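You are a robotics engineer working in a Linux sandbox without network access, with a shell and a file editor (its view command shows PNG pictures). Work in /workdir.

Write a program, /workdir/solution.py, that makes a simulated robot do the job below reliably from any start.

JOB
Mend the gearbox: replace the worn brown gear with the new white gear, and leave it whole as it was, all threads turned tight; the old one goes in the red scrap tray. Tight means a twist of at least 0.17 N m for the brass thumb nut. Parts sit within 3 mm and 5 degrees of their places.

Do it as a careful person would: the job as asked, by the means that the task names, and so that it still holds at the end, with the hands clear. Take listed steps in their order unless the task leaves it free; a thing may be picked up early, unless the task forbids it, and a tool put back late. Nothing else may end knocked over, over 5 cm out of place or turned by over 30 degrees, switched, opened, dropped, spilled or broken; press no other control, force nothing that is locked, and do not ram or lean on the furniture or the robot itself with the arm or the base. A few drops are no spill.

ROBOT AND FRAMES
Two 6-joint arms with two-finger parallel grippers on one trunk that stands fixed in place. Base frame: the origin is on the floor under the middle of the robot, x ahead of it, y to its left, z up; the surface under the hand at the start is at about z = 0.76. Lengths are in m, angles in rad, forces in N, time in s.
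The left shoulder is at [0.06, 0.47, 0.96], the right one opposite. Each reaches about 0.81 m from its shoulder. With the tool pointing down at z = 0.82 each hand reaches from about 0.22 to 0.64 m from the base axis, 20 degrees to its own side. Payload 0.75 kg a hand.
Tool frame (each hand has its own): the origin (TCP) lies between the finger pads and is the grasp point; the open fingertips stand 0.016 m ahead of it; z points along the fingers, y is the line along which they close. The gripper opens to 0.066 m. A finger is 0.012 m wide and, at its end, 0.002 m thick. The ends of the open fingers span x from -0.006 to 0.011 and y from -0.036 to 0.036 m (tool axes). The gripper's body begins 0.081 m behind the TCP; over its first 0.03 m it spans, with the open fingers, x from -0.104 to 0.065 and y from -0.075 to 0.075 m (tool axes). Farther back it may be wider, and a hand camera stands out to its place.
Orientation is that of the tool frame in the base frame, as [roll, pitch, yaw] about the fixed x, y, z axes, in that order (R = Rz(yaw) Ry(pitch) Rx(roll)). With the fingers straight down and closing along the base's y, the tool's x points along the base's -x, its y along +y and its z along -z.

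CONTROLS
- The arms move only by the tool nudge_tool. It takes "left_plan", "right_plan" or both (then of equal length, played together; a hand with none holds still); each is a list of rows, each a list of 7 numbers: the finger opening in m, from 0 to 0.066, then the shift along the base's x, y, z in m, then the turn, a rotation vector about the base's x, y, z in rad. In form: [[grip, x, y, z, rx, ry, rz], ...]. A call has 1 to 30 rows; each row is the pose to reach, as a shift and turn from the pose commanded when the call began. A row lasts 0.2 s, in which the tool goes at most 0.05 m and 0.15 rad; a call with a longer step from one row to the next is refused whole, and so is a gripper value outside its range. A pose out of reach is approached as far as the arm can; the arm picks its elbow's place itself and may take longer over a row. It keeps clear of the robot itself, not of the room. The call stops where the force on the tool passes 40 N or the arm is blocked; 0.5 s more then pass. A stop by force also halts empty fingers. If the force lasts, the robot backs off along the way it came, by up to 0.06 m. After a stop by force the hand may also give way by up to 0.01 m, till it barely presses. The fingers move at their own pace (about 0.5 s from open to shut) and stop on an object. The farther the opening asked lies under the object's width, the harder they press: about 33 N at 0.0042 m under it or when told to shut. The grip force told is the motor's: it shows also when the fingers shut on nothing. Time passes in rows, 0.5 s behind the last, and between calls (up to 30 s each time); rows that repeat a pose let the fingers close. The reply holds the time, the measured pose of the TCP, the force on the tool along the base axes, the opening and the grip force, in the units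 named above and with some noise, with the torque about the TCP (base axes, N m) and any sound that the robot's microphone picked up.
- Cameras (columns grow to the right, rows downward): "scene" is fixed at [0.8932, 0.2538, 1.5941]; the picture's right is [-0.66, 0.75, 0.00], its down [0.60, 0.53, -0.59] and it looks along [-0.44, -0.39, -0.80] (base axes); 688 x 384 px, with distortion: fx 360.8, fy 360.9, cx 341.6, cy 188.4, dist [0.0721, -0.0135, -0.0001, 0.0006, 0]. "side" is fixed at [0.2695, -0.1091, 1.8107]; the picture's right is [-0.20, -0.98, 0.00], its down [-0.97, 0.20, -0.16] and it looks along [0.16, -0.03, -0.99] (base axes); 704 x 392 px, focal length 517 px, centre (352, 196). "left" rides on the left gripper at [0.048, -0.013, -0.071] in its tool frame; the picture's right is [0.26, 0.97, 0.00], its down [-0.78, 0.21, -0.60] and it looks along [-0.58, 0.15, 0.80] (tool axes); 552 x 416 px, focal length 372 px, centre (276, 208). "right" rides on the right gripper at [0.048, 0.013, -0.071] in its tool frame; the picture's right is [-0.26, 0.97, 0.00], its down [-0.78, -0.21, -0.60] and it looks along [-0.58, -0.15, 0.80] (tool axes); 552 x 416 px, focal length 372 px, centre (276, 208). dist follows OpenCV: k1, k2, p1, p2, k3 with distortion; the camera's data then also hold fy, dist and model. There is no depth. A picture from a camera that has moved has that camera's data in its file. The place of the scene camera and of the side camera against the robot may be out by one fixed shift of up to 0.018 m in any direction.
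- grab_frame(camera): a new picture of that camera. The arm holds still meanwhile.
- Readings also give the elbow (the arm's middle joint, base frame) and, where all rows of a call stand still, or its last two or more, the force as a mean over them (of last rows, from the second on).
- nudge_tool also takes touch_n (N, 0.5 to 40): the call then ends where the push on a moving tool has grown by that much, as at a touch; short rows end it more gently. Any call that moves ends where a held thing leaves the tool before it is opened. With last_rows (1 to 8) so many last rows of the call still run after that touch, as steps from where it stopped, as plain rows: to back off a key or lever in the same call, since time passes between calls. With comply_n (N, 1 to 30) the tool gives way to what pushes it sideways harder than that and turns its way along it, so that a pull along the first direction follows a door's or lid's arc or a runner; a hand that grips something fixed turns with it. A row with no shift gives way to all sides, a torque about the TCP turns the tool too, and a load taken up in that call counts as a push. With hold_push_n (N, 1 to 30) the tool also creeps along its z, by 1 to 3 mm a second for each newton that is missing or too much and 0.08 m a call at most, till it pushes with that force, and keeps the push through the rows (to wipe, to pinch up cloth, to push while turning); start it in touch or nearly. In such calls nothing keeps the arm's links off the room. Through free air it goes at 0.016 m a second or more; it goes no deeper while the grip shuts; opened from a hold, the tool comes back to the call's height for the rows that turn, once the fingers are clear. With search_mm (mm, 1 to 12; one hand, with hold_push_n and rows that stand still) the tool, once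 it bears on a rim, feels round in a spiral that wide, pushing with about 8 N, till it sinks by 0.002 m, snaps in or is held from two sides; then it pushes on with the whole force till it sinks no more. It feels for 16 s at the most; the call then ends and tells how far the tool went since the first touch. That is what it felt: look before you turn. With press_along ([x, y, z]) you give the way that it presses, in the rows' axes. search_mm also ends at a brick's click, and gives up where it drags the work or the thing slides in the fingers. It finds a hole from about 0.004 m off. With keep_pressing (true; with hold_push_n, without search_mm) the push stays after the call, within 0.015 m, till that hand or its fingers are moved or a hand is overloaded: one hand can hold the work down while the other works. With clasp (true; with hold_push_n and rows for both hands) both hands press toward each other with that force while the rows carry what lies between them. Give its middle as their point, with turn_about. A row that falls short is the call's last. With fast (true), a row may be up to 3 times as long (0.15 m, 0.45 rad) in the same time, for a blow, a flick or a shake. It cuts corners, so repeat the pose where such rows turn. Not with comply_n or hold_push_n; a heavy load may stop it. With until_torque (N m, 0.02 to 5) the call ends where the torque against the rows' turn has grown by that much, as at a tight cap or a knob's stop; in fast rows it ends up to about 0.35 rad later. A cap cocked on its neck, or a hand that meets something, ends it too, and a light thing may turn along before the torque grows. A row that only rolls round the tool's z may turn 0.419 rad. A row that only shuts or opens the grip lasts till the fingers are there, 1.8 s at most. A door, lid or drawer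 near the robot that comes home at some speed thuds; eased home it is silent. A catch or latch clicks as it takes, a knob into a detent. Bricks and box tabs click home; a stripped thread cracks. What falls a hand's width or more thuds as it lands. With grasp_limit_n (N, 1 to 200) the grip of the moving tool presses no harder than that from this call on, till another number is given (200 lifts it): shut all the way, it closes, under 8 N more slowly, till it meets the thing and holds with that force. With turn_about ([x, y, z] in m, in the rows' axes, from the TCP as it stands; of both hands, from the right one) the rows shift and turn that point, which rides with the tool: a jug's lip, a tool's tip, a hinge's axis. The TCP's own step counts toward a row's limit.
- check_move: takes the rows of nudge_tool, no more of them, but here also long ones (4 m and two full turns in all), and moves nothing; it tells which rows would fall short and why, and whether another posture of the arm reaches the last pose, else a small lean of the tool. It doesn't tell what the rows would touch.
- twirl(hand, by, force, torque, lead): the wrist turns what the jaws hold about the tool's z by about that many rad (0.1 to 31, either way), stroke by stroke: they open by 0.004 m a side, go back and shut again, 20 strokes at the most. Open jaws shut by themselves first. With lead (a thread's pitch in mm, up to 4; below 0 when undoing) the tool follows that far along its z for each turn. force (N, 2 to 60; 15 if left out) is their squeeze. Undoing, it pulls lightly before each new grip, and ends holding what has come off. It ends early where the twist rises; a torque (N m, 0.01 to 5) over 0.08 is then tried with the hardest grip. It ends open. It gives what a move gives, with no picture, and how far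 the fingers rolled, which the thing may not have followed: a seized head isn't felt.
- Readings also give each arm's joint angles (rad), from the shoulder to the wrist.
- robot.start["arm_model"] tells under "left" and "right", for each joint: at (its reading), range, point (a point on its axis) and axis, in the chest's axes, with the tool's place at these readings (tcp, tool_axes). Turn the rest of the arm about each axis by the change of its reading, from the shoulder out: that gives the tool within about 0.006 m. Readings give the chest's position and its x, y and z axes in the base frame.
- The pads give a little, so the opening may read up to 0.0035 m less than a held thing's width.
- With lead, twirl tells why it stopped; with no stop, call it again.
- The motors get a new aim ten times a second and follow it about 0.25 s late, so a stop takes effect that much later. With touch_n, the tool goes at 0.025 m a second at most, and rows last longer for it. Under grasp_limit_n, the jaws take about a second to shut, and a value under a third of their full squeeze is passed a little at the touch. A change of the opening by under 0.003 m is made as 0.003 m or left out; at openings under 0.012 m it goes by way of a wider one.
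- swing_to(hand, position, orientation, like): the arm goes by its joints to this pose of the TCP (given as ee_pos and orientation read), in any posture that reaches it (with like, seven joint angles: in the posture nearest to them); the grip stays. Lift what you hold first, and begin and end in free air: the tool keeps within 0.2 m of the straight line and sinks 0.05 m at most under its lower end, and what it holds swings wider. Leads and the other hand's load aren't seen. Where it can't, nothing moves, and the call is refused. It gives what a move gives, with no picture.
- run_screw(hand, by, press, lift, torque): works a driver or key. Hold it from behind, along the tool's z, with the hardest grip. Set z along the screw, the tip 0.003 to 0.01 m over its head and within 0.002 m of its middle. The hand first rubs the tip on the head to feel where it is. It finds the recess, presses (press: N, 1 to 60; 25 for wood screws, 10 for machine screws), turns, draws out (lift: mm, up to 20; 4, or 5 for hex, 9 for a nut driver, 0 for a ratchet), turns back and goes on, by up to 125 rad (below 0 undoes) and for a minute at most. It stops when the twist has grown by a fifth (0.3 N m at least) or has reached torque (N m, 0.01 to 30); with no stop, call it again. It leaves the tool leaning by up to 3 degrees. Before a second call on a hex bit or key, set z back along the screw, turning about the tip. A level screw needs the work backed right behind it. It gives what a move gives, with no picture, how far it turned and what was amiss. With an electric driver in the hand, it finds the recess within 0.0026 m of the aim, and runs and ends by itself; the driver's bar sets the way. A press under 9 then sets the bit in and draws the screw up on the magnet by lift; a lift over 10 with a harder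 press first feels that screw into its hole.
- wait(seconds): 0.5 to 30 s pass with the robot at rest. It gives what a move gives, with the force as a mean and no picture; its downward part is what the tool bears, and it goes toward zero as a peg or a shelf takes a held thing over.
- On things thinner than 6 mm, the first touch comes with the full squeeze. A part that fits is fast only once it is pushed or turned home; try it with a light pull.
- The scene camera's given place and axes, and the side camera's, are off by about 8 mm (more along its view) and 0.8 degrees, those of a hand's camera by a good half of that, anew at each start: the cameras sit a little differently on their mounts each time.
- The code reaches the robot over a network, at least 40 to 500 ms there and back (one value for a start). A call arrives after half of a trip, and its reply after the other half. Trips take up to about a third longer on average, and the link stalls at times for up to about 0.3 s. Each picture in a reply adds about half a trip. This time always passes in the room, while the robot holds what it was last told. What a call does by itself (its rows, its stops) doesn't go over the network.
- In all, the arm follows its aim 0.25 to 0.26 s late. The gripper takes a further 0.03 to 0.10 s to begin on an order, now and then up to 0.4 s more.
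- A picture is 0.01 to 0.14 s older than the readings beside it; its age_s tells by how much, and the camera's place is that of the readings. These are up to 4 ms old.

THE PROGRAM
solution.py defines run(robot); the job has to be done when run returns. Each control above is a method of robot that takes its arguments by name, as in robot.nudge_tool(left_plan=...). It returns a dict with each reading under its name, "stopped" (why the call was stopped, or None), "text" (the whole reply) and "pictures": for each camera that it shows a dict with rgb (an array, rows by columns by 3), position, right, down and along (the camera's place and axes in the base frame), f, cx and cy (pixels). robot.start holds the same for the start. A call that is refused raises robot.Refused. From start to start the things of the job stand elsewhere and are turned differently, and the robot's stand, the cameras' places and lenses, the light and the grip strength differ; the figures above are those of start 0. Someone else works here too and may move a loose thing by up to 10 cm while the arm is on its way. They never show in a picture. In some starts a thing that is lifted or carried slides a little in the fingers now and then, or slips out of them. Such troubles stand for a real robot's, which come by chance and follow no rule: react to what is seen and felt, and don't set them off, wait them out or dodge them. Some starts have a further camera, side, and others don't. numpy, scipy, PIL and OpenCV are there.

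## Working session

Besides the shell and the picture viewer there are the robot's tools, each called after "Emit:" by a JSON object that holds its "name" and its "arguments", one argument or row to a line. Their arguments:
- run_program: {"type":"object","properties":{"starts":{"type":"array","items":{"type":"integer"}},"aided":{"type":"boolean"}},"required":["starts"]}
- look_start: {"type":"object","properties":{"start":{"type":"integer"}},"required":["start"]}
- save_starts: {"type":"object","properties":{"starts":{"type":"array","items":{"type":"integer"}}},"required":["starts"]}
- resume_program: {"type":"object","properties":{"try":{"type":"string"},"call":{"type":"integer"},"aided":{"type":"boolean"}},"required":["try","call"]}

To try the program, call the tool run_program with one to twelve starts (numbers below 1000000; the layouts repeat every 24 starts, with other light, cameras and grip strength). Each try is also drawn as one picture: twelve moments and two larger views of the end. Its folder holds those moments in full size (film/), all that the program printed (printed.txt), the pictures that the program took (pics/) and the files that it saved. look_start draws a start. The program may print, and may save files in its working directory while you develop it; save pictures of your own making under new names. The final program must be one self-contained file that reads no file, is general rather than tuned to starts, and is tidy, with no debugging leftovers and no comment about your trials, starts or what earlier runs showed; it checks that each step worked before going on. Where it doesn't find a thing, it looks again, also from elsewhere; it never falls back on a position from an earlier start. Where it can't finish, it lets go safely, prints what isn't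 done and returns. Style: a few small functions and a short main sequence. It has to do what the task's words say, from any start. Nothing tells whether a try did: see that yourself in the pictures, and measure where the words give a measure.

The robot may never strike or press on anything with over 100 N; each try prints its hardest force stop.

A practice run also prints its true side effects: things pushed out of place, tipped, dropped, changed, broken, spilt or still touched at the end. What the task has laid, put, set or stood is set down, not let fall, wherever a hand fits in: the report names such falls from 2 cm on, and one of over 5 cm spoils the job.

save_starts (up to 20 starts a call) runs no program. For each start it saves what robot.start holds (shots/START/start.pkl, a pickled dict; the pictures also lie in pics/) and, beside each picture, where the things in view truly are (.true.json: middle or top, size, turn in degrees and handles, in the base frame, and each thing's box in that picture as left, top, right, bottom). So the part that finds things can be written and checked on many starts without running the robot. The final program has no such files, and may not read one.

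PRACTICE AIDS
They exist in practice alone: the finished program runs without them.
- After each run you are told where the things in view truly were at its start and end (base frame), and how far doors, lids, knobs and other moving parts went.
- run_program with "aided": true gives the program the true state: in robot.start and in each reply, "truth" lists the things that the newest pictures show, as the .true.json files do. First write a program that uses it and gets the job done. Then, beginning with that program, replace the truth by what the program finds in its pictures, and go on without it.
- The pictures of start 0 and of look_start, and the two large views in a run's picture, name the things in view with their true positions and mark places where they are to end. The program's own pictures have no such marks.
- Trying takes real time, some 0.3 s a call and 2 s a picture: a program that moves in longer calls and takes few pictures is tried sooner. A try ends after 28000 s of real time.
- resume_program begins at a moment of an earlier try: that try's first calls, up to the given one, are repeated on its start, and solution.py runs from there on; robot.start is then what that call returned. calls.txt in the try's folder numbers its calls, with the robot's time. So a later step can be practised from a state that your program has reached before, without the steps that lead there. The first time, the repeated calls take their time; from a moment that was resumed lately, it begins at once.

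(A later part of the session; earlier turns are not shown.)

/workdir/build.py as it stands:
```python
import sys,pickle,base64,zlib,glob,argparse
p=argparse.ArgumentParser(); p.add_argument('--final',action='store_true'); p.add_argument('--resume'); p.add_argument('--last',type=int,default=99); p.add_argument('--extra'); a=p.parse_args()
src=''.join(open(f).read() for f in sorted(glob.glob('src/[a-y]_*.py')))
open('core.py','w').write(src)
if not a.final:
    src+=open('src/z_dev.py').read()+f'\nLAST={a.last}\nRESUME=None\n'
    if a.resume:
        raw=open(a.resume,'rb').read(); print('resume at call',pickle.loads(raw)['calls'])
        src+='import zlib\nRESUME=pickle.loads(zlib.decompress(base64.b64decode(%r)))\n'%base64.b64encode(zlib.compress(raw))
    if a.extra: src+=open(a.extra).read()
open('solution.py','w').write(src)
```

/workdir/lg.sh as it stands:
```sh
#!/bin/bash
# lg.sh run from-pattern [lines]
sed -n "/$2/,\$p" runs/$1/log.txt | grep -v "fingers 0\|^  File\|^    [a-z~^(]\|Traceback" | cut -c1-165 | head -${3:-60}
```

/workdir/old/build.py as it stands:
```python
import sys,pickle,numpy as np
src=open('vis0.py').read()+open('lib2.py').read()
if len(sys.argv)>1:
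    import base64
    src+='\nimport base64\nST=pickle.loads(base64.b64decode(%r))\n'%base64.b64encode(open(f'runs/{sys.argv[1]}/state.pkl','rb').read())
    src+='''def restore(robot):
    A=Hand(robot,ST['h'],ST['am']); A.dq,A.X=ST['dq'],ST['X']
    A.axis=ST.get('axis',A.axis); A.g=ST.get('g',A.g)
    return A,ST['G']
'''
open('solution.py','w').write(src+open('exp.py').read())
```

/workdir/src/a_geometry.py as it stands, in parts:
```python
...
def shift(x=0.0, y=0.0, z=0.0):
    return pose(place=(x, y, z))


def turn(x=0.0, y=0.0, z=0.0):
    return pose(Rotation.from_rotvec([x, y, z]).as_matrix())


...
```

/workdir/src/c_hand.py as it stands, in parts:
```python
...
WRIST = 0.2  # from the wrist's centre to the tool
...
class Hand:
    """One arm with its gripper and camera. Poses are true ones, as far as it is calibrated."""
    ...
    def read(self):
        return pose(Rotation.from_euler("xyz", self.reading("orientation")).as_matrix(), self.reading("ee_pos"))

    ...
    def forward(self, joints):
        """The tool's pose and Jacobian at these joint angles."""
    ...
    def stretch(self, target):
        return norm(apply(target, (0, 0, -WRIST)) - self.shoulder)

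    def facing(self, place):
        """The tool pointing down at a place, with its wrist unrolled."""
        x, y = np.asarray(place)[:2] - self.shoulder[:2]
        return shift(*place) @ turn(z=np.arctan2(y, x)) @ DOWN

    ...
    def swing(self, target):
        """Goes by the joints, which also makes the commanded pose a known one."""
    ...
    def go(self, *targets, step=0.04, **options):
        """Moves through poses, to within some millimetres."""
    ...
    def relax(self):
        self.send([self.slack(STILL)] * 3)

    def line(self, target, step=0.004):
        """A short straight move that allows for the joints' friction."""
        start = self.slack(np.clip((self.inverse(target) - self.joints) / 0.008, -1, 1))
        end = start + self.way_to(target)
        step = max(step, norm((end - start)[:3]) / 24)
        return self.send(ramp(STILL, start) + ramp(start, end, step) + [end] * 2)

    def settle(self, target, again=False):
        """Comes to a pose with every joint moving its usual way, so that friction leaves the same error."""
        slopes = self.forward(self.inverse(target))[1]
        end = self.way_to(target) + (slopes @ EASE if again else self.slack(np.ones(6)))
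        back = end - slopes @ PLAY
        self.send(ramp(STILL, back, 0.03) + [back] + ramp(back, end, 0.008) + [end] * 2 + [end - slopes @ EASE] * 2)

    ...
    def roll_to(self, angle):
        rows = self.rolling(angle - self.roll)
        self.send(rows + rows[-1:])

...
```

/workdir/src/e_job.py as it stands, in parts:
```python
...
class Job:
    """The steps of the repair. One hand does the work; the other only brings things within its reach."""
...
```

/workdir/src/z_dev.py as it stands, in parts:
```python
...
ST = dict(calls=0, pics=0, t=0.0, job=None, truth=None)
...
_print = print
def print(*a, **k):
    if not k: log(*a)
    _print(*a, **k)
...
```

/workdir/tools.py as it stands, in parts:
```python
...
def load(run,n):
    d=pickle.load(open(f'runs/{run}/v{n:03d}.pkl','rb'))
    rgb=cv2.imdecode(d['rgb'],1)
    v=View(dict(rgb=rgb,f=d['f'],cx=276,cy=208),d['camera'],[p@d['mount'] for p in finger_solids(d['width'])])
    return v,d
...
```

Emit:
{"name": "run_program", "arguments": {
  "starts": [18,2,1],
  "aided": true
}}

```text
start 18: the program ran to its end; ended at 438 s after 244 calls; force stops 0; side effects: gearbox nut is still touched; picture: runs/020_start18/film.png
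truly, at the start (base frame, m): motor on its service plate middle [0.532, -0.154, 0.818], turned -88.0 degrees; new white gear middle [0.408, 0.127, 0.779], turned 137.0 degrees; gearbox cover middle [0.515, -0.089, 0.831], turned -88.0 degrees; brass thumb nut middle [0.513, -0.043, 0.855], turned -88.0 degrees; brass thumb nut middle [0.517, -0.135, 0.855], turned -88.0 degrees; pull knob middle [0.515, -0.097, 0.877], turned -88.0 degrees; red scrap tray top [0.371, -0.191, 0.764], turned -83.0 degrees; red scrap tray middle [0.371, -0.191, 0.774], turned -83.0 degrees; service board middle [0.473, 0.222, 0.768], turned -98.0 degrees
truly, at the end (base frame, m): motor on its service plate middle [0.532, -0.154, 0.818], turned -88.0 degrees; new white gear middle [0.318, -0.025, 0.77], turned 112.0 degrees; clutch collar middle [0.515, -0.097, 0.835], turned -88.0 degrees; gearbox cover middle [0.515, -0.089, 0.831], turned -88.0 degrees; brass thumb nut middle [0.513, -0.043, 0.855], turned -88.0 degrees; brass thumb nut middle [0.517, -0.135, 0.861], turned 91.0 degrees; pull knob middle [0.554, -0.405, 0.773], turned -171.0 degrees; red scrap tray top [0.371, -0.191, 0.764], turned -83.0 degrees; red scrap tray middle [0.371, -0.191, 0.774], turned -83.0 degrees; leaflet middle [0.745, 0.078, 0.893], turned -85.0 degrees; service board middle [0.473, 0.222, 0.768], turned -98.0 degrees; red motor lead middle [0.805, -0.297, 0.832]; upper loop-side guard clip middle [0.833, -0.174, 1.06], turned to 80.0 degrees (shut 0.0, open 80.0); test block lid middle [0.623, 0.45, 0.79], turned to -0.0 degrees (shut 0.0, open 100.0); taped splice middle [0.764, -0.407, 0.765], turned -90.0 degrees; fan head middle [0.869, -0.304, 0.861], turned to 0.1 degrees (shut 0.0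, open 35.0)
truly, parts that move: test block lid turns from 0 (shut) to 100 (open) degrees: -0 at the start, -0 to -0 on the way, -0 at the end; upper loop-side guard clip turns from 0 (shut) to 80 (open) degrees: 80 at the start, 80 to 80 on the way, 80 at the end; fan head turns from 0 (shut) to 35 (open) degrees: 0.1 at the start, 0.1 to 0.1 on the way, 0.1 at the end; lower loop-side guard clip turns from 0 (shut) to 80 (open) degrees: 80 at the start, 80 to 80 on the way, 80 at the end; fan tilt joint turns from 0 (shut) to 25 (open) degrees: -0 at the start, -0 to -0 on the way, -0 at the end
FAILED in step 3 Setback('the thumb nut is not on its stud')

start 2: the program ran to its end; ended at 457 s after 243 calls; force stops 0; side effects: none; picture: runs/020_start2/film.png
truly, at the start (base frame, m): motor on its service plate middle [0.488, -0.214, 0.818], turned -102.0 degrees; new white gear middle [0.37, 0.162, 0.779], turned 35.0 degrees; gearbox cover middle [0.487, -0.147, 0.831], turned -102.0 degrees; brass thumb nut middle [0.496, -0.102, 0.855], turned -102.0 degrees; brass thumb nut middle [0.477, -0.192, 0.855], turned -102.0 degrees; pull knob middle [0.485, -0.155, 0.877], turned -102.0 degrees; red scrap tray top [0.323, -0.223, 0.764], turned -98.0 degrees; red scrap tray middle [0.323, -0.223, 0.774], turned -98.0 degrees; service board middle [0.408, 0.227, 0.768], turned -84.0 degrees
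truly, at the end (base frame, m): motor on its service plate middle [0.488, -0.214, 0.818], turned -102.0 degrees; new white gear middle [0.338, -0.026, 0.77], turned 10.0 degrees; gearbox cover middle [0.487, -0.147, 0.831], turned -102.0 degrees; brass thumb nut middle [0.593, -0.059, 0.771], turned 9.0 degrees; brass thumb nut middle [0.348, -0.418, 0.769], turned 159.0 degrees; pull knob middle [0.498, -0.468, 0.773], turned 180.0 degrees; red scrap tray top [0.323, -0.223, 0.764], turned -98.0 degrees; red scrap tray middle [0.323, -0.223, 0.774], turned -98.0 degrees; leaflet middle [0.717, 0.079, 0.893], turned -94.0 degrees; red motor lead middle [0.755, -0.297, 0.832]; upper loop-side guard clip middle [0.783, -0.174, 1.06], turned to 80.0 degrees (shut 0.0, open 80.0); service board middle [0.408, 0.227, 0.768], turned -84.0 degrees; test block lid middle [0.573, 0.45, 0.79], turned to -0.0 degrees (shut 0.0, open 100.0); fan head middle [0.819, -0.304, 0.861], turned to 0.1 degrees (shut 0.0, open 35.0); taped splice middle [0.714, -0.407, 0.765], turned -90.0 degrees; quick-connect test block middle [0.58, 0.45, 0.781], turned -90.0 degrees
truly, parts that move: test block lid turns from 0 (shut) to 100 (open) degrees: -0 at the start, -0 to -0 on the way, -0 at the end; meter test key slides from 0 (shut) to 2 (open) mm: -0 at the start, -0 to -0 on the way, -0 at the end; upper loop-side guard clip turns from 0 (shut) to 80 (open) degrees: 80 at the start, 80 to 80 on the way, 80 at the end; fan head turns from 0 (shut) to 35 (open) degrees: 0.1 at the start, 0.1 to 0.1 on the way, 0.1 at the end
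FAILED in step 4 Setback('the thumb nut is not on its stud')

start 1: the program ran to its end; ended at 137 s after 62 calls; force stops 0; side effects: pull knob is still touched; picture: runs/020_start1/film.png
truly, at the start (base frame, m): motor on its service plate middle [0.493, 0.029, 0.818], turned -79.0 degrees; new white gear middle [0.473, 0.279, 0.779], turned 102.0 degrees; gearbox cover middle [0.466, 0.09, 0.831], turned -79.0 degrees; brass thumb nut middle [0.457, 0.135, 0.855], turned -79.0 degrees; brass thumb nut middle [0.475, 0.045, 0.855], turned -79.0 degrees; pull knob middle [0.467, 0.082, 0.877], turned -79.0 degrees; red scrap tray top [0.323, -0.037, 0.764], turned -82.0 degrees; red scrap tray middle [0.323, -0.037, 0.774], turned -82.0 degrees; service board middle [0.412, 0.361, 0.768], turned -71.0 degrees; leaflet middle [0.723, 0.323, 0.893], turned -85.0 degrees
truly, at the end (base frame, m): motor on its service plate middle [0.493, 0.029, 0.818], turned -79.0 degrees; new white gear middle [0.473, 0.279, 0.779], turned 102.0 degrees; gearbox cover middle [0.466, 0.09, 0.831], turned -79.0 degrees; brass thumb nut middle [0.457, 0.135, 0.855], turned -79.0 degrees; brass thumb nut middle [0.475, 0.045, 0.855], turned -79.0 degrees; pull knob middle [0.317, 0.082, 0.78], turned -60.0 degrees; red scrap tray top [0.323, -0.037, 0.764], turned -82.0 degrees; red scrap tray middle [0.323, -0.037, 0.774], turned -82.0 degrees; service board middle [0.412, 0.361, 0.768], turned -71.0 degrees
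truly, parts that move: test block lid turns from 0 (shut) to 100 (open) degrees: -0 at the start, -0 to -0 on the way, -0 at the end; upper loop-side guard clip turns from 0 (shut) to 80 (open) degrees: 80 at the start, 80 to 80 on the way, 80 at the end; fan head turns from 0 (shut) to 35 (open) degrees: 0.1 at the start, 0.1 to 0.1 on the way, 0.1 at the end; lower loop-side guard clip turns from 0 (shut) to 80 (open) degrees: 80 at the start, 80 to 80 on the way, 80 at the end
FAILED in step 2 Setback("something is in the knob's way")
```

```bash
cd /workdir; ./lg.sh 020_start1 "STEP 2" 40 | tail -16 | cut -c1-140; echo; ./lg.sh 020_start2 "STEP 3" 400 | grep -v "track box\|track NUT 0.[6-9]" | cut -c1-150
```

```text
[56 p27 t123]     hold [-1.21  0.07 27.41] tilt [ 0.38 -0.22]
[57 p27 t126]       SOUND ['heard: pop']
[57 p27 t126]     line miss [ 3.5 -3.1 10.4] l G [10.7  2.9 75.8] z[0.6 0.4] F[-0.8  1.5 -2.9] w20.2
[57 p27 t126]   spot knob [320.  85. 760.]
[59 p28 t129]       fit KNOB 0.72 at [322.   84.  805.3] tilt 1.9 yaw -60.3
[59 p28 t129]     hold [-0.51 -0.06 26.18] tilt [ 0.38 -0.25]
[60 p28 t133]       STOP stopped in row 11 (left hand): the force on the tool changed by as much as was asked; the commanded pose now lies o
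[60 p28 t133]     send {'touch_n': 5} l W [317.   90.2 793.8] z[0. 1.] F[-1.1  2.4 -2.2] w20.2 M[-0.11  0.    0.  ] q6 0.06
[61 p28 t135]       STOP stopped in row 3 (left hand): the force on the tool changed by as much as was asked; the commanded pose now lies on
[61 p28 t135]     send {'touch_n': 5} l W [317.7  89.1 792.8] z[-0.2  0.8] F[-0.2  1.8 -1.1] w20.2 M[ 0.01 -0.13  0.  ] q6 0.06
[62 p28 t136]       STOP stopped in row 3 (left hand): the force on the tool changed by as much as was asked; the commanded pose now lies on
[62 p28 t136]     send {'touch_n': 5} l W [318.1  88.5 792.4] z[-0.1  0.6] F[ 0.8 -1.5 -0.3] w20.2 M[ 0.    0.06 -0.01] q6 0.07
                                                               ~^^^^
<run_path>.Setback: something is in the knob's way

[62 p28 t136] FAILED in step 2 Setback("something is in the knob's way")

[79 p33 t153] STEP 3 take_off thumb nut real 193 cpu 20
[84 p35 t162]     settle miss [ 0.4 -1.  -0.3] r G [46.9  0.6 45.8] z[-0.2  0.1] F[1.1 1.5 3.9] w36.0
[86 p36 t165]     line miss [1.6 0.2 2.4] r G [45.5  1.5 26.5] z[-0.2  0.1] F[ 1.2 -0.2  2.8] w36.0
[87 p36 t166]     line miss [ 0.5 -1.5 -0.2] r G [47.4  0.8 23.9] z[0.2 0.2] F[ 6.6  4.  -0.5] w36.0
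[90 p37 t170]    NUT 1.20 [-0.56  1.77  1.22] [ 0.27  0.3  -0.09]
[91 p37 t174]     send {'grasp_limit_n': 15} r G [47.   0.3 24.6] z[0.1 0.4] F[0.7 0.5 0.5] w35.4 M[ 0.1  -0.04 -0.13] q6 -2.68
[94 p38 t179]    NUT 1.47 [1.06 0.79 1.59] [ 0.34  0.18 -1.2 ]
[95 p38 t184]     send {'grasp_limit_n': 15} r G [47.2  0.2 24.7] z[0.2 0.4] F[ 0.7  0.5 -0.9] w35.7 M[-0.14  0.01 -0.1 ] q6 -2.70
[98 p39 t189]    NUT 2.85 [-0.51  1.1   1.45] [ 0.3   0.36 -0.65]
[99 p39 t194]     send {'grasp_limit_n': 15} r G [46.7  0.2 26. ] z[0.3 0.4] F[ 0.2 -0.6  0. ] w36.2 M[-0.02  0.09 -0.14] q6 -2.68
[102 p40 t198]    NUT 3.50 [-0.51 -0.18  1.13] [ 0.04  0.6  -1.42]
[103 p40 t203]     send {'grasp_limit_n': 15} r G [46.6  1.3 27.2] z[0.  0.7] F[ 1.4  0.7 -1.6] w36.2 M[ 0.07 -0.06 -0.14] q6 -2.70
[106 p41 t208]    NUT 4.63 [-0.71  0.27  1.48] [-0.06  0.52 -1.19]
[107 p41 t213]     send {'grasp_limit_n': 15} r G [46.4  0.8 27.7] z[-0.   0.5] F[-0.9 -0.1 -0.1] w36.0 M[ 0.02 -0.02 -0.13] q6 -2.70
[110 p42 t217]    NUT 5.32 [-1.3  -0.08  1.15] [-0.03  0.83 -0.8 ]
[111 p42 t222]     send {'grasp_limit_n': 15} r G [46.5  2.1 28.8] z[-0.2  0.8] F[ 7.4  4.7 -0.6] w35.7 M[-0.02  0.09 -0.17] q6 -2.69
[114 p43 t227]    NUT 6.40 [-1.18  0.46  1.07] [-0.08  0.74 -1.08]
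[115 p43 t232]     send {'grasp_limit_n': 15} r G [46.1  1.5 30.1] z[-0.3  0.7] F[-8.1 -4.4 -1.2] w35.7 M[ 0.13 -0.04 -0.14] q6 -2.70
[118 p44 t236]    NUT 7.03 [-1.5   0.4   1.14] [-0.01  0.88 -0.91]
[119 p44 t241]     send {'grasp_limit_n': 15} r G [45.9  0.9 30. ] z[-0.4  0.8] F[-0.6 -0.4 -1.1] w35.7 M[ 0.01 -0.09 -0.13] q6 -2.70
[122 p45 t246]    NUT 7.29 [-0.43 -0.05  1.45] [-0.29  0.84 -0.62]
[125 p46 t250]    NUT 6.22 [-0.65 -0.43  0.79] [-0.06  0.79  0.69]
[126 p46 t252]     grip r G [45.1  1.2 30.1] z[-0.4  0.9] F[0.4 0.1 1. ] w23.8 ff 33.1
[127 p47 t252]       fit NUT 0.70 at [ 482.7 -191.   850.6] tilt 0.1 yaw -101.3
[127 p47 t252]     hold [ 2.22  0.4  22.91] tilt [-1.   -0.36]
[128 p47 t253]     line miss [1.6 1.4 3. ] r G [43.5  2.5 41. ] z[-0.8  1.1] F[ 0.8  0.3 -5.4] w23.8
[129 p47 t255]     line miss [0.  0.7 0.6] r G [44.2  1.4 47.6] z[-0.6  1. ] F[ 4.7  3.3 -4. ] w23.8
[129 p47 t255]   spot thumb nut [ 353. -419.  760.]
[131 p48 t259]       fit NUT 0.80 at [ 358.2 -415.   809.7] tilt 2.6 yaw -119.8
[131 p48 t259]     hold [ 2.33  0.3  22.91] tilt [-1.04 -0.33]
[132 p48 t263]       STOP stopped in row 15 (right hand): the force on the tool changed by as much as was asked; the commanded pose now lies on the ro
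[132 p48 t263]     send {'touch_n': 5} r W [ 356.  -416.8  782.1] z[1.6 0.2] F[2.4 0.  1.8] w23.8 M[-0.02  0.04  0.02] q6 -0.07
[133 p48 t264]     grip r W [ 355.1 -417.6  782.4] z[ 1.4 -0.1] F[-1.  -1.2 -1. ] w45.8 ff 0.0
[134 p48 t267]     line miss [ 0.3  0.2 -1.4] r W [ 354.4 -417.4  821. ] z[ 1.3 -0. ] F[-1.3 -0.2 -5.7] w45.8
[135 p49 t267] STEP 4 take_off thumb nut real 345 cpu 22
[140 p51 t276]     settle miss [-0.5  2.   0.7] r G [-47.4  -1.2  47.2] z[-2.8  2.3] F[0.  0.2 0.6] w35.7
[142 p52 t279]     settle miss [-0.9  1.   0.4] r G [-46.3  -1.4  46.9] z[-2.4  1.7] F[-2.4 -1.5  1.8] w35.7
[144 p53 t282]     line miss [ 0.4 -0.9  1. ] r G [-44.7   0.2  25.5] z[-1.9  1.9] F[1.  1.  4.2] w35.7
[147 p54 t285]    NUT 0.71 [-0.71  0.57 -9.64] [ 1.37 -0.4  -0.63]
[148 p54 t287]     line miss [-0.9  1.1 -0. ] r G [-46.4  -1.5  47.2] z[-2.3  1.7] F[12.2 11.8 -2. ] w35.7
[150 p55 t290]     settle miss [-1.6 -1.8 -5.2] r G [-43.4  -1.6  42. ] z[-1.7  1.6] F[-0.2 -1.1  2.9] w35.7
[152 p56 t293]     settle miss [ 0.5 -0.1 -1.4] r G [-45.6   0.2  45.8] z[-2.2  1.5] F[3.9 3.9 3.3] w35.7
[154 p57 t296]     line miss [-1.  -0.8  0.4] r G [-44.6  -1.2  25.7] z[-2.3  1.5] F[-2.5 -2.2  1.7] w35.7
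[156 p57 t302]     send {'grasp_limit_n': 15} r G [-43.6  -2.1  26.4] z[-2.7  1.1] F[-9.7 -8.4 -1.9] w36.0 M[ 0.06 -0.09 -0.14] q6 -2.70
[159 p58 t306]    NUT 1.67 [ 1.62  1.42 -7.16] [ 0.02  0.26 -0.12]
[160 p58 t309]     line miss [ 0.1  1.2 -0.8] r G [-46.7  -0.5  47.4] z[-2.4  1.8] F[-15.8 -12.   -1. ] w36.0
[162 p59 t312]     settle miss [ 0.4 -0.1  3.7] r G [-45.5   0.1  51.8] z[-2.3  2. ] F[2.1 1.6 2.8] w36.0
[164 p60 t314]     settle miss [-0.9  0.  -1.8] r G [-45.4  -1.2  46.4] z[-2.2  1.7] F[-0.2 -0.7  1.6] w36.0
[166 p61 t317]     line miss [-0.8 -0.8 -2.5] r G [-44.6  -1.   23.7] z[-2.   1.7] F[1.7 1.6 3.4] w36.0
[168 p61 t323]     send {'grasp_limit_n': 15} r G [-44.3  -0.1  28.2] z[-2.7  1.1] F[-12.1  -9.1  -1.9] w35.7 M[ 0.07 -0.03 -0.16] q6 -2.69
[171 p62 t328]    NUT 2.20 [-0.12  0.95 -7.64] [-0.06  0.37 -0.24]
[172 p62 t330]     line miss [ 1.1  1.  -0.9] r G [-46.8   0.5  47.8] z[-2.7  2.1] F[-8.  -6.9 -3.5] w35.7
[174 p63 t333]     settle miss [-0.1 -1.7 -1.6] r G [-43.8  -0.2  47.3] z[-1.7  1.5] F[-3.  -3.1  2.4] w35.7
[176 p64 t336]     settle miss [-0.3 -0.1 -2. ] r G [-45.4  -0.6  46.7] z[-2.1  1.6] F[ 1.2 -0.6  1.6] w35.7
[178 p65 t338]     line miss [-0.5 -0.5 -2. ] r G [-45.   -0.8  24.9] z[-1.9  1.6] F[3.4 2.7 3. ] w35.7
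[180 p65 t344]     send {'grasp_limit_n': 15} r G [-44.2  -0.2  28.2] z[-2.9  1.1] F[-4.2 -2.6 -0.2] w35.7 M[-0.02  0.12 -0.04] q6 -2.70
[183 p66 t349]    NUT 2.87 [-1.77  2.44 -8.38] [-0.46  0.58  0.34]
[184 p66 t351]     line miss [-0.2 -0.1 -2.9] r G [-45.4  -0.5  46.5] z[-2.1  1.5] F[-9.8 -9.2 -1.3] w35.7
[186 p67 t354]     settle miss [ 0.1  0.2 -0.2] r G [-45.7  -0.3  49.5] z[-2.1  1.9] F[2.  2.  2.8] w35.7
[188 p68 t357]     line miss [-0.9 -0.8 -2.4] r G [-44.6  -1.1  25.2] z[-2.   1.8] F[1.2 1.3 3.1] w35.7
[190 p68 t363]     send {'grasp_limit_n': 15} r G [-45.8   0.2  27.1] z[-3.   1.1] F[ 3.1  3.6 -0.2] w35.7 M[-0.11  0.06 -0.13] q6 -2.70
[193 p69 t368]    NUT 3.97 [ 1.15 -1.61 -5.32] [-0.31  0.35 -0.65]
[194 p69 t370]     line miss [0.1 2.6 0.5] r G [-48.1  -0.8  51. ] z[-2.5  2. ] F[-7.3 -6.  -2.6] w35.7
[196 p70 t373]     settle miss [ 1.1 -1.9 -0.5] r G [-43.9   1.   50.1] z[-2.1  1.9] F[2.4 2.8 3.1] w35.7
[198 p71 t376]     settle miss [ 0.  -0.  -0.2] r G [-45.5  -0.4  50.2] z[-2.5  1.6] F[1.1 0.8 1.9] w35.7
[200 p72 t379]     line miss [ 0.7 -1.7 -0.1] r G [-44.    0.7  28.6] z[-1.7  1.6] F[1.9 1.1 3.1] w35.7
[202 p72 t384]     send {'grasp_limit_n': 15} r G [-44.   -0.2  30.7] z[-2.5  1. ] F[-11.4  -8.8  -0.9] w35.7 M[ 0.11 -0.02 -0.15] q6 -2.70
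[205 p73 t389]    NUT 4.67 [ -0.78   0.76 -11.29] [-0.08  0.74 -0.18]
[206 p73 t391]     line miss [0.9 1.7 2. ] r G [-47.4   0.2  53.2] z[-2.6  2. ] F[-11.2  -9.3  -1.3] w35.7
[208 p74 t394]     settle miss [ 1.6 -0.7  0.3] r G [-45.1   1.3  51.8] z[-2.3  1.9] F[1.8 2.2 2.7] w35.7
[210 p75 t397]     settle miss [-1.3  0.3 -1.5] r G [-45.6  -1.7  50.1] z[-2.1  1.6] F[-2.1 -1.9  1.2] w35.7
[212 p76 t400]     line miss [-1.5  0.  -2.2] r G [-45.3  -1.8  27.2] z[-1.9  1.5] F[1.3 2.2 4. ] w35.7
[214 p76 t406]     send {'grasp_limit_n': 15} r G [-44.2  -0.3  30.4] z[-2.6  1. ] F[-9.4 -8.1 -3.2] w35.7 M[ 0.11 -0.03 -0.08] q6 -2.70
[217 p77 t411]    NUT 5.60 [ 0.92  2.37 -4.93] [-0.06  0.05 -0.14]
[218 p77 t413]     line miss [ 1.4  0.1 -0.5] r G [-45.9   1.   51.6] z[-2.6  2. ] F[-11.2  -9.4  -2.6] w35.7
[220 p78 t416]     settle miss [-1.2 -0.3 -2.7] r G [-45.   -1.5  49.5] z[-1.6  1.4] F[-10.8 -10.2  -0.8] w35.7
[222 p79 t419]     settle miss [0.4 0.9 1.5] r G [-46.5  -0.2  54. ] z[-2.4  1.8] F[-6.4 -5.2  1.7] w35.7
[224 p80 t422]     line miss [-0.9 -0.1  2.2] r G [-45.2  -1.2  32.6] z[-2.5  1.9] F[2.4 2.2 3.3] w35.7
[225 p80 t423]     line miss [0.5 0.7 0.4] r G [-46.3  -0.   30.9] z[-2.4  2. ] F[-13.9 -12.6  -1.2] w35.7
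[227 p80 t429]     send {'grasp_limit_n': 15} r G [-46.    1.3  37.6] z[-3.   1.6] F[-14.6 -12.1  -1. ] w35.7 M[ 0.13 -0.01 -0.12] q6 -2.70
[230 p81 t434]    NUT 6.30 [ -3.07   0.72 -15.4 ] [-0.46  1.2  -0.08]
[231 p81 t436]     line miss [1.6 0.6 1.8] r G [-46.5   1.1  54.7] z[-2.7  2.1] F[-9.4 -8.1 -1.5] w35.7
[233 p82 t439]     settle miss [-0.9  0.2 -3.5] r G [-45.5  -1.3  49.6] z[-2.1  1.6] F[-1.7 -2.7  1.4] w35.7
[235 p83 t442]     settle miss [-0.6  0.2 -0.2] r G [-45.6  -1.   52.9] z[-1.9  1.6] F[-5.7 -5.9  1.8] w35.7
[237 p84 t445]     line miss [ 0.2 -0.1  3.3] r G [-45.5  -0.2  34.5] z[-2.4  2. ] F[6.9 6.7 2.9] w35.7
[238 p84 t446]     line miss [0.9 0.1 3.1] r G [-45.8   0.4  34.3] z[-2.6  2.1] F[-8.  -7.2  1.3] w35.7
[240 p84 t452]       SOUND ['heard: thud']
[240 p84 t452]     send {'grasp_limit_n': 15} r G [-45.8   3.3  41.9] z[-4.1  2.1] F[-0.5 -1.   1.1] w35.7 M[ 0.01  0.15 -0.17] q6 -2.70
[243 p85 t457]       track NUT 0.10 at [501.2 -94.6 849.3] tilt 0.0 yaw -101.5
                                                               ~^^^^
                             ~~~~~~~~~~~~~~^^^^^^^^^^^^^^^^^^^^^^^^
<run_path>.Setback: the thumb nut is not on its stud

[243 p85 t457] FAILED in step 4 Setback('the thumb nut is not on its stud')
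```

```bash
cd /workdir && cat > /tmp/r1.py <<'E'
import sys; sys.path.insert(0,'/workdir')
from tools import *
class R: pass
def mk(model,side='right'):
    r=R(); r.start={'arm_model':{side:model},'chest position':[0,0,.96],side+'_orientation':[np.pi,0,np.pi],side+'_ee_pos':[0,0,0]}
    return Hand(r,side)
def tau(h,q,f,m=None):
    frame,slopes=h.forward(q)
    t=-(slopes[:3]+np.cross(slopes[3:].T,-WRIST*frame[:3,2]).T).T@f
    full=-(slopes.T@np.r_[f,m])
    return t[:3],full
if __name__=='__main__':
    M=pickle.load(open('runs/020_start2/moves.pkl','rb')); h=mk(M[0]['model']) if M[0]['side']=='right' else mk([m for m in M if m['side']=='right'][0]['model'])
    rows=[(m['call']+1,'line',m['q1'],m['f1'],m['m1']) for m in M if m['side']=='right']
    for n in range(34,66):
        d=pickle.load(open(f'runs/020_start2/v{n:03d}.pkl','rb')); r=d['reply']
        rows.append((d['call'],'pic',np.delete(r['right_joint angles'],2),np.array(r['right_force']),np.array(r['right_torque'])))
    for c,k,q,f,m in sorted(rows,key=lambda r:r[0]):
        if 82<c<100 or 138<c<180: print(c,k,(q*1000).round(),'F',f,'tau',*tau(h,q,f,m),'stretch %.3f'%h.stretch(h.forward(q)[0]))
E
python /tmp/r1.py
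```

```text
83 pic [ 585.  574. 1203.   -9. 1393.  -33.] F [2.  1.7 3.9] tau [-0.16  1.56  1.3 ] [-0.09  1.95  1.69 -0.11  0.38 -0.07] stretch 0.531
85 pic [ 581.  597. 1260.  -10. 1321.  -42.] F [1.1 1.5 3.9] tau [-0.33  1.75  1.27] [-0.36  1.96  1.49 -0.15  0.22  0.03] stretch 0.522
86 line [ 581.  625. 1279.  -10. 1272.  -42.] F [ 1.2 -0.2  2.8] tau [0.42 1.32 0.88] [0.34 1.36 0.92 0.17 0.04 0.07] stretch 0.519
87 line [ 581.  625. 1288.  -17. 1271.  -30.] F [ 6.6  4.  -0.5] tau [ 0.14 -1.09  0.63] [-0.03  0.32  2.04  0.15  1.4   0.14] stretch 0.518
90 pic [ 583.  625. 1288.  -17. 1264. 2660.] F [1.8 0.5 0.6] tau [0.29 0.11 0.35] [0.15 0.39 0.62 0.16 0.27 0.13] stretch 0.518
94 pic [ 585.  625. 1288.  -17. 1267. 2644.] F [-0.8 -1.  -1.8] tau [ 0.2  -0.78 -0.63] [ 0.02 -1.01 -0.86  0.13 -0.23  0.18] stretch 0.518
98 pic [ 585.  623. 1286.  -21. 1267. 2651.] F [-0.1 -0.7 -0.6] tau [ 0.27 -0.25 -0.22] [ 0.15 -0.35 -0.32  0.09 -0.1   0.12] stretch 0.518
139 pic [ 695.  853.  716.   -9. 1569.  -38.] F [-11.9  -9.   -0.7] tau [-0.4   1.89 -0.2 ] [-0.28 -1.2  -3.28 -0.11 -3.08 -0.09] stretch 0.586
141 pic [ 700.  846.  803.  -12. 1470.  -42.] F [0.  0.2 0.6] tau [-0.09  0.32  0.18] [ 0.    0.4   0.26 -0.1   0.08 -0.09] stretch 0.578
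143 pic [ 696.  857.  785.   -9. 1491.  -40.] F [-2.4 -1.5  1.8] tau [-0.22  1.38  0.48] [-0.16  0.93  0.03 -0.   -0.45 -0.05] stretch 0.580
144 line [ 696.  869.  833.  -17. 1433.  -33.] F [1.  1.  4.2] tau [-0.07  2.22  1.3 ] [-0.23  2.41  1.49 -0.05  0.19  0.15] stretch 0.575
147 pic [ 700.  894.  757.  -24. 1501. 2653.] F [-15.  -13.1  -2.1] tau [ 0.2   1.15 -1.1 ] [ 0.18 -2.75 -5.    0.06 -3.89  0.12] stretch 0.582
148 line [ 698.  860.  778.   -9. 1491. 2669.] F [12.2 11.8 -2. ] tau [-0.68 -3.34 -0.26] [-0.88  0.14  3.22 -0.15  3.48  0.17] stretch 0.580
149 pic [ 698.  860.  778.   -9. 1491. 2669.] F [12.2 11.8 -2. ] tau [-0.68 -3.34 -0.26] [-0.88  0.14  3.22 -0.15  3.48  0.17] stretch 0.580
151 pic [ 696.  862.  794.  -16. 1485. 2660.] F [-0.2 -1.1  2.9] tau [0.4  1.75 0.85] [ 0.41  1.47  0.56  0.13 -0.28  0.  ] stretch 0.579
153 pic [ 695.  867.  770.   -7. 1497. 2658.] F [3.9 3.9 3.3] tau [-0.28  1.16  1.1 ] [-0.29  2.15  2.09 -0.15  0.99  0.  ] stretch 0.581
154 line [ 695.  871.  831.   -9. 1431. 2658.] F [-2.5 -2.2  1.7] tau [0.05 1.32 0.38] [-0.01  0.64 -0.31 -0.07 -0.68  0.07] stretch 0.576
159 pic [ 698.  853.  840.  -14. 1435. 2660.] F [-14.1 -12.3  -1.6] tau [ 0.2   1.27 -1.16] [ 0.11 -2.37 -4.8   0.11 -3.64  0.15] stretch 0.575
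160 line [ 698.  862.  775.  -10. 1491. 2660.] F [-15.8 -12.   -1. ] tau [-0.54  2.02 -0.69] [-0.63 -1.82 -4.53 -0.1  -3.84  0.12] stretch 0.581
161 pic [ 698.  862.  775.  -10. 1491. 2660.] F [-15.8 -12.   -1. ] tau [-0.54  2.02 -0.69] [-0.63 -1.82 -4.53 -0.1  -3.84  0.12] stretch 0.581
163 pic [ 698.  860.  764.  -14. 1503. 2660.] F [2.1 1.6 2.8] tau [0.07 1.23 0.88] [0.   1.72 1.37 0.04 0.49 0.06] stretch 0.582
165 pic [ 698.  859.  782.  -12. 1491. 2660.] F [-0.2 -0.7  1.6] tau [0.23 0.98 0.47] [ 0.23  0.9   0.39  0.04 -0.08 -0.  ] stretch 0.580
166 line [ 696.  874.  833.  -12. 1429. 2663.] F [1.7 1.6 3.4] tau [-0.08  1.67  1.1 ] [-0.06  2.03  1.46 -0.12  0.35 -0.02] stretch 0.575
171 pic [ 696.  857.  827.  -16. 1440. 2655.] F [-10.1  -9.4  -0.2] tau [ 0.42  1.51 -0.52] [ 0.33 -1.35 -3.38  0.24 -2.86  0.13] stretch 0.576
172 line [ 696.  860.  778.  -10. 1484. 2662.] F [-8.  -6.9 -3.5] tau [ 0.09 -0.6  -1.26] [-0.   -2.62 -3.28  0.08 -2.02  0.12] stretch 0.580
173 pic [ 696.  860.  778.  -10. 1484. 2662.] F [-8.  -6.9 -3.5] tau [ 0.09 -0.6  -1.26] [-0.   -2.62 -3.28  0.08 -2.02  0.12] stretch 0.580
175 pic [ 695.  866.  768.  -12. 1506. 2660.] F [-3.  -3.1  2.4] tau [0.26 1.92 0.64] [ 0.23  1.07 -0.21  0.04 -0.85  0.04] stretch 0.581
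177 pic [ 696.  864.  773.  -10. 1497. 2662.] F [ 1.2 -0.6  1.6] tau [0.7  0.84 0.49] [ 0.72  0.91  0.56  0.2   0.07 -0.02] stretch 0.581
178 line [ 696.  874.  826.  -12. 1435. 2662.] F [3.4 2.7 3. ] tau [0.06 1.23 1.06] [ 0.13  1.98  1.81 -0.07  0.75 -0.08] stretch 0.576
```

```bash
cd /workdir && ./lg.sh 020_start18 "STEP 3" 400 | grep -v "track box\|track NUT 0.[6-9]" | cut -c1-150 | (head -22; echo ...; tail -16)
```

```text
[85 p35 t165] STEP 3 take_off thumb nut real 206 cpu 21
[90 p37 t174]     settle miss [-1.2  1.1 -2.5] r G [45.2 -1.5 43.9] z[-1.   1.5] F[4.1 1.3 2.9] w36.0
[92 p38 t177]     settle miss [ 0.5  0.5 -1.4] r G [45.7  0.3 45. ] z[-1.1  1.4] F[-9.8 -7.9  0. ] w36.0
[94 p39 t180]     line miss [-0.7 -0.9  3.2] r G [47.2 -1.1 27.7] z[-1.1  1.7] F[10.4  7.7  1.1] w36.0
[95 p39 t181]     line miss [ 0.1 -0.8 -0.1] r G [47.  -0.3 24.3] z[-1.3  2. ] F[5.6 4.4 1.9] w36.0
[98 p40 t185]    NUT 1.34 [ 0.05 -0.6  -5.75] [ 0.32 -0.74 -0.59]
[99 p40 t188]     line miss [1.4 2.  2.3] r G [44.3  1.1 50.1] z[-1.7  2. ] F[ 5.1  3.5 -4.1] w36.0
[101 p41 t190]     settle miss [-0.5 -3.1 -4.1] r G [49.3 -1.1 43.9] z[-0.7  1.4] F[0.5 0.7 2.7] w36.0
[103 p42 t194]     settle miss [ 1.  -0.6  0.3] r G [46.9  0.5 47.9] z[-1.3  1.9] F[1.  1.3 2.5] w36.0
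[105 p43 t197]     line miss [ 0.  -1.3 -0.3] r G [47.6 -0.5 25.4] z[-1.2  2.1] F[2.9 1.1 3.3] w36.0
[107 p43 t203]     send {'grasp_limit_n': 15} r G [46.6  0.2 30.6] z[-2.3  2. ] F[-15.1 -10.3  -2.2] w35.5 M[ 0.15 -0.06 -0.12] q6 -2.69
[110 p44 t207]    NUT 2.14 [ 0.61 -3.04 -8.82] [-0.66  0.81 -0.5 ]
[111 p44 t210]     line miss [ 2.4 -0.4  2.2] r G [46.8  2.  50.8] z[-1.5  2.3] F[-6.7 -5.9 -0.6] w35.5
[113 p45 t213]     settle miss [ 3.8 -4.4 -2.9] r G [50.9  3.2 46. ] z[-0.9  1.5] F[7.2 5.2 2.8] w35.5
[115 p46 t216]     settle miss [-0.9  1.4  0.9] r G [44.9 -1.2 49.3] z[-1.3  2.1] F[0.7 0.  2.9] w35.5
[117 p47 t219]     line miss [-1.2 -0.5  1.4] r G [46.7 -1.6 28.2] z[-1.4  2.1] F[-1.6  0.5  4. ] w35.5
[119 p47 t225]     send {'grasp_limit_n': 15} r G [46.8 -0.3 33.3] z[-2.6  2.3] F[-9.7 -6.4 -1.9] w35.7 M[ 0.01 -0.09 -0.08] q6 -2.70
[122 p48 t230]    NUT 3.21 [  0.75  -3.07 -13.42] [-0.73  1.04 -0.52]
[123 p48 t232]     line miss [ 0.4 -0.5 -3. ] r G [46.7  0.  46.7] z[-1.3  1.9] F[-15.2 -10.2  -2.7] w35.7
[125 p49 t235]     settle miss [-0.2 -1.4 -1.7] r G [47.7 -0.7 47.8] z[-1.1  1.8] F[-2.4 -1.5  2.9] w35.7
[127 p50 t238]     line miss [ 0.5 -0.8  0.1] r G [47.1  0.  27.7] z[-1.2  2. ] F[-3.  -1.8  1.2] w35.7
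[129 p50 t244]     send {'grasp_limit_n': 15} r G [47.7 -0.8 28.8] z[-1.9  1.6] F[-12.3  -8.9  -2.5] w35.8 M[ 0.17 -0.05 -0.08] q6 -2.70
...
[225 p84 t405]     line miss [ 0.8 -0.6  2.6] r G [46.9  0.4 34.1] z[-1.3  2.1] F[2.6 1.9 2.9] w35.7
[226 p84 t406]     line miss [-0.1 -0.4  1. ] r G [46.7 -0.5 32.6] z[-1.1  1.9] F[-9.1 -8.7  0.6] w35.7
[228 p84 t412]     send {'grasp_limit_n': 15} r G [45.9  0.7 41.8] z[-2.7  2.3] F[-15.6 -11.   -1.6] w35.5 M[ 0.   -0.13 -0.08] q6 -2.70
[231 p85 t418]    NUT 7.44 [ -0.09  -1.34 -16.62] [-0.87  1.24  0.03]
[232 p85 t419]     line miss [0.9 2.1 0.7] r G [44.2  0.6 54.6] z[-1.4  2. ] F[-16.1 -12.6  -2.5] w35.5
[234 p86 t422]     settle miss [ 2.3 -4.5 -1.7] r G [50.8  1.7 52.1] z[-1.   1.6] F[-0.5 -0.5  1.7] w35.5
[236 p87 t426]     settle miss [ 0.2 -0.2 -1.2] r G [46.5 -0.2 52.4] z[-1.2  2. ] F[5.2 3.9 3.2] w35.5
[238 p88 t428]     line miss [-0.1 -0.9  0.3] r G [47.2 -0.6 32.2] z[-0.9  1.8] F[2.8 2.4 3.2] w35.5
[240 p88 t433]       STOP stopped in row 7 (right hand): the held thing left the tool; the commanded pose is now the measured one
[241 p88 t434]     send {'grasp_limit_n': 15} r G [ 31.  -16.9  29.5] z[-1.5  1.9] F[-6.5 -6.  -1.9] w0.0 M[ 0.03 -0.14  0.11] q6 0.38
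[244 p89 t437]       track NUT 0.00 at [ 521.7 -128.5  849.2] tilt 0.0 yaw -87.3
                                                               ~^^^^
                             ~~~~~~~~~~~~~~^^^^^^^^^^^^^^^^^^^^^^^^
<run_path>.Setback: the thumb nut is not on its stud

[244 p89 t437] FAILED in step 3 Setback('the thumb nut is not on its stud')
```

```bash
cd /workdir && cat > /tmp/x1.py <<'E'
def run(robot):
    job=Job(robot); ST['job']=job; h=job.hand
    def test(name):
        h.relax(); q0=h.joints; out=[]
        for a in (1.35,2.7,0,-2.7,0):
            h.roll_to(a); out.append(((h.joints-q0)[:5]*1000).round().astype(int).tolist())
        _print(name,out,'axis-read',np.degrees(h.axis-h.read[:3,2]))
    T=h.facing((0.47,-0.09,0.92))@turn(y=-0.05)
    _print(h.stretch(T))
    h.swing(T); test('swing')
    h.settle(T); h.line(shift(z=-.02)@T); test('settle')
    h.go(h.facing((0.35,-0.45,0.9))); h.go(T); test('go')
    h.go(h.facing((0.35,-0.45,0.81))); h.opening=0; h.go(h.facing((0.35,-0.45,0.765)),step=.004,touch_n=5); h.go(h.facing((0.35,-0.45,0.92)),T); test('touch')
    h.swing(T); test('swing')
E
python build.py --extra /tmp/x1.py
```

```text
(no output)
```

Emit:
{"name": "run_program", "arguments": {
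  "starts": [2],
  "aided": true
}}

```text
start 2: the program ran to its end; ended at 79 s after 39 calls; force stops 0; side effects: none; picture: runs/021_start2/film.png
truly, at the start (base frame, m): motor on its service plate middle [0.488, -0.214, 0.818], turned -102.0 degrees; new white gear middle [0.37, 0.162, 0.779], turned 35.0 degrees; gearbox cover middle [0.487, -0.147, 0.831], turned -102.0 degrees; brass thumb nut middle [0.496, -0.102, 0.855], turned -102.0 degrees; brass thumb nut middle [0.477, -0.192, 0.855], turned -102.0 degrees; pull knob middle [0.485, -0.155, 0.877], turned -102.0 degrees; red scrap tray top [0.323, -0.223, 0.764], turned -98.0 degrees; red scrap tray middle [0.323, -0.223, 0.774], turned -98.0 degrees; service board middle [0.408, 0.227, 0.768], turned -84.0 degrees
truly, at the end (base frame, m): motor on its service plate middle [0.488, -0.214, 0.818], turned -102.0 degrees; new white gear middle [0.37, 0.162, 0.779], turned 35.0 degrees; gearbox cover middle [0.487, -0.147, 0.831], turned -102.0 degrees; brass thumb nut middle [0.496, -0.102, 0.855], turned -102.0 degrees; brass thumb nut middle [0.477, -0.192, 0.855], turned -102.0 degrees; pull knob middle [0.485, -0.155, 0.877], turned -101.0 degrees; red scrap tray top [0.323, -0.223, 0.764], turned -98.0 degrees; red scrap tray middle [0.323, -0.223, 0.774], turned -98.0 degrees; leaflet middle [0.717, 0.079, 0.893], turned -94.0 degrees; service board middle [0.408, 0.227, 0.768], turned -84.0 degrees; upper loop-side guard clip middle [0.783, -0.174, 1.06], turned to 80.0 degrees (shut 0.0, open 80.0); red motor lead middle [0.755, -0.297, 0.832]; fan head middle [0.819, -0.304, 0.861], turned to 0.1 degrees (shut 0.0, open 35.0); taped splice middle [0.714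, -0.407, 0.765], turned -90.0 degrees
truly, parts that move: upper loop-side guard clip turns from 0 (shut) to 80 (open) degrees: 80 at the start, 80 to 80 on the way, 80 at the end; fan head turns from 0 (shut) to 35 (open) degrees: 0.1 at the start, 0.1 to 0.1 on the way, 0.1 at the end
0.5718608725090117
swing [[0, 0, 5, 2, -9], [0, 0, 0, 0, 4], [0, 0, 2, 0, 4], [0, 0, 2, 0, 0], [0, 0, 2, 2, 0]] axis-read [1.36 1.11 0.08]
settle [[0, -2, 0, -1, -4], [0, -2, 1, 2, -13], [0, -2, 0, 2, -4], [0, -2, 0, -1, -6], [0, -2, 1, 0, -7]] axis-read [1.56 1.32 0.12]
go [[0, 0, -5, -2, 9], [0, 0, -5, -4, 3], [0, 0, -9, 0, 5], [0, 0, -9, -2, 0], [0, 0, -14, -4, 9]] axis-read [1.1  1.16 0.1 ]
touch [[5, 0, -17, -8, 16], [5, 12, -52, -1, 47], [5, 9, -5, 2, -4], [5, 11, -45, 11, 43], [5, 9, -14, 5, 3]] axis-read [1.15 0.92 0.08]
swing [[0, -2, 0, 0, -5], [-1, -2, 0, 5, -2], [-1, -2, 0, 0, -5], [-1, -2, 2, 2, -2], [-1, -4, 2, 4, -9]] axis-read [1.38 1.11 0.1 ]
```

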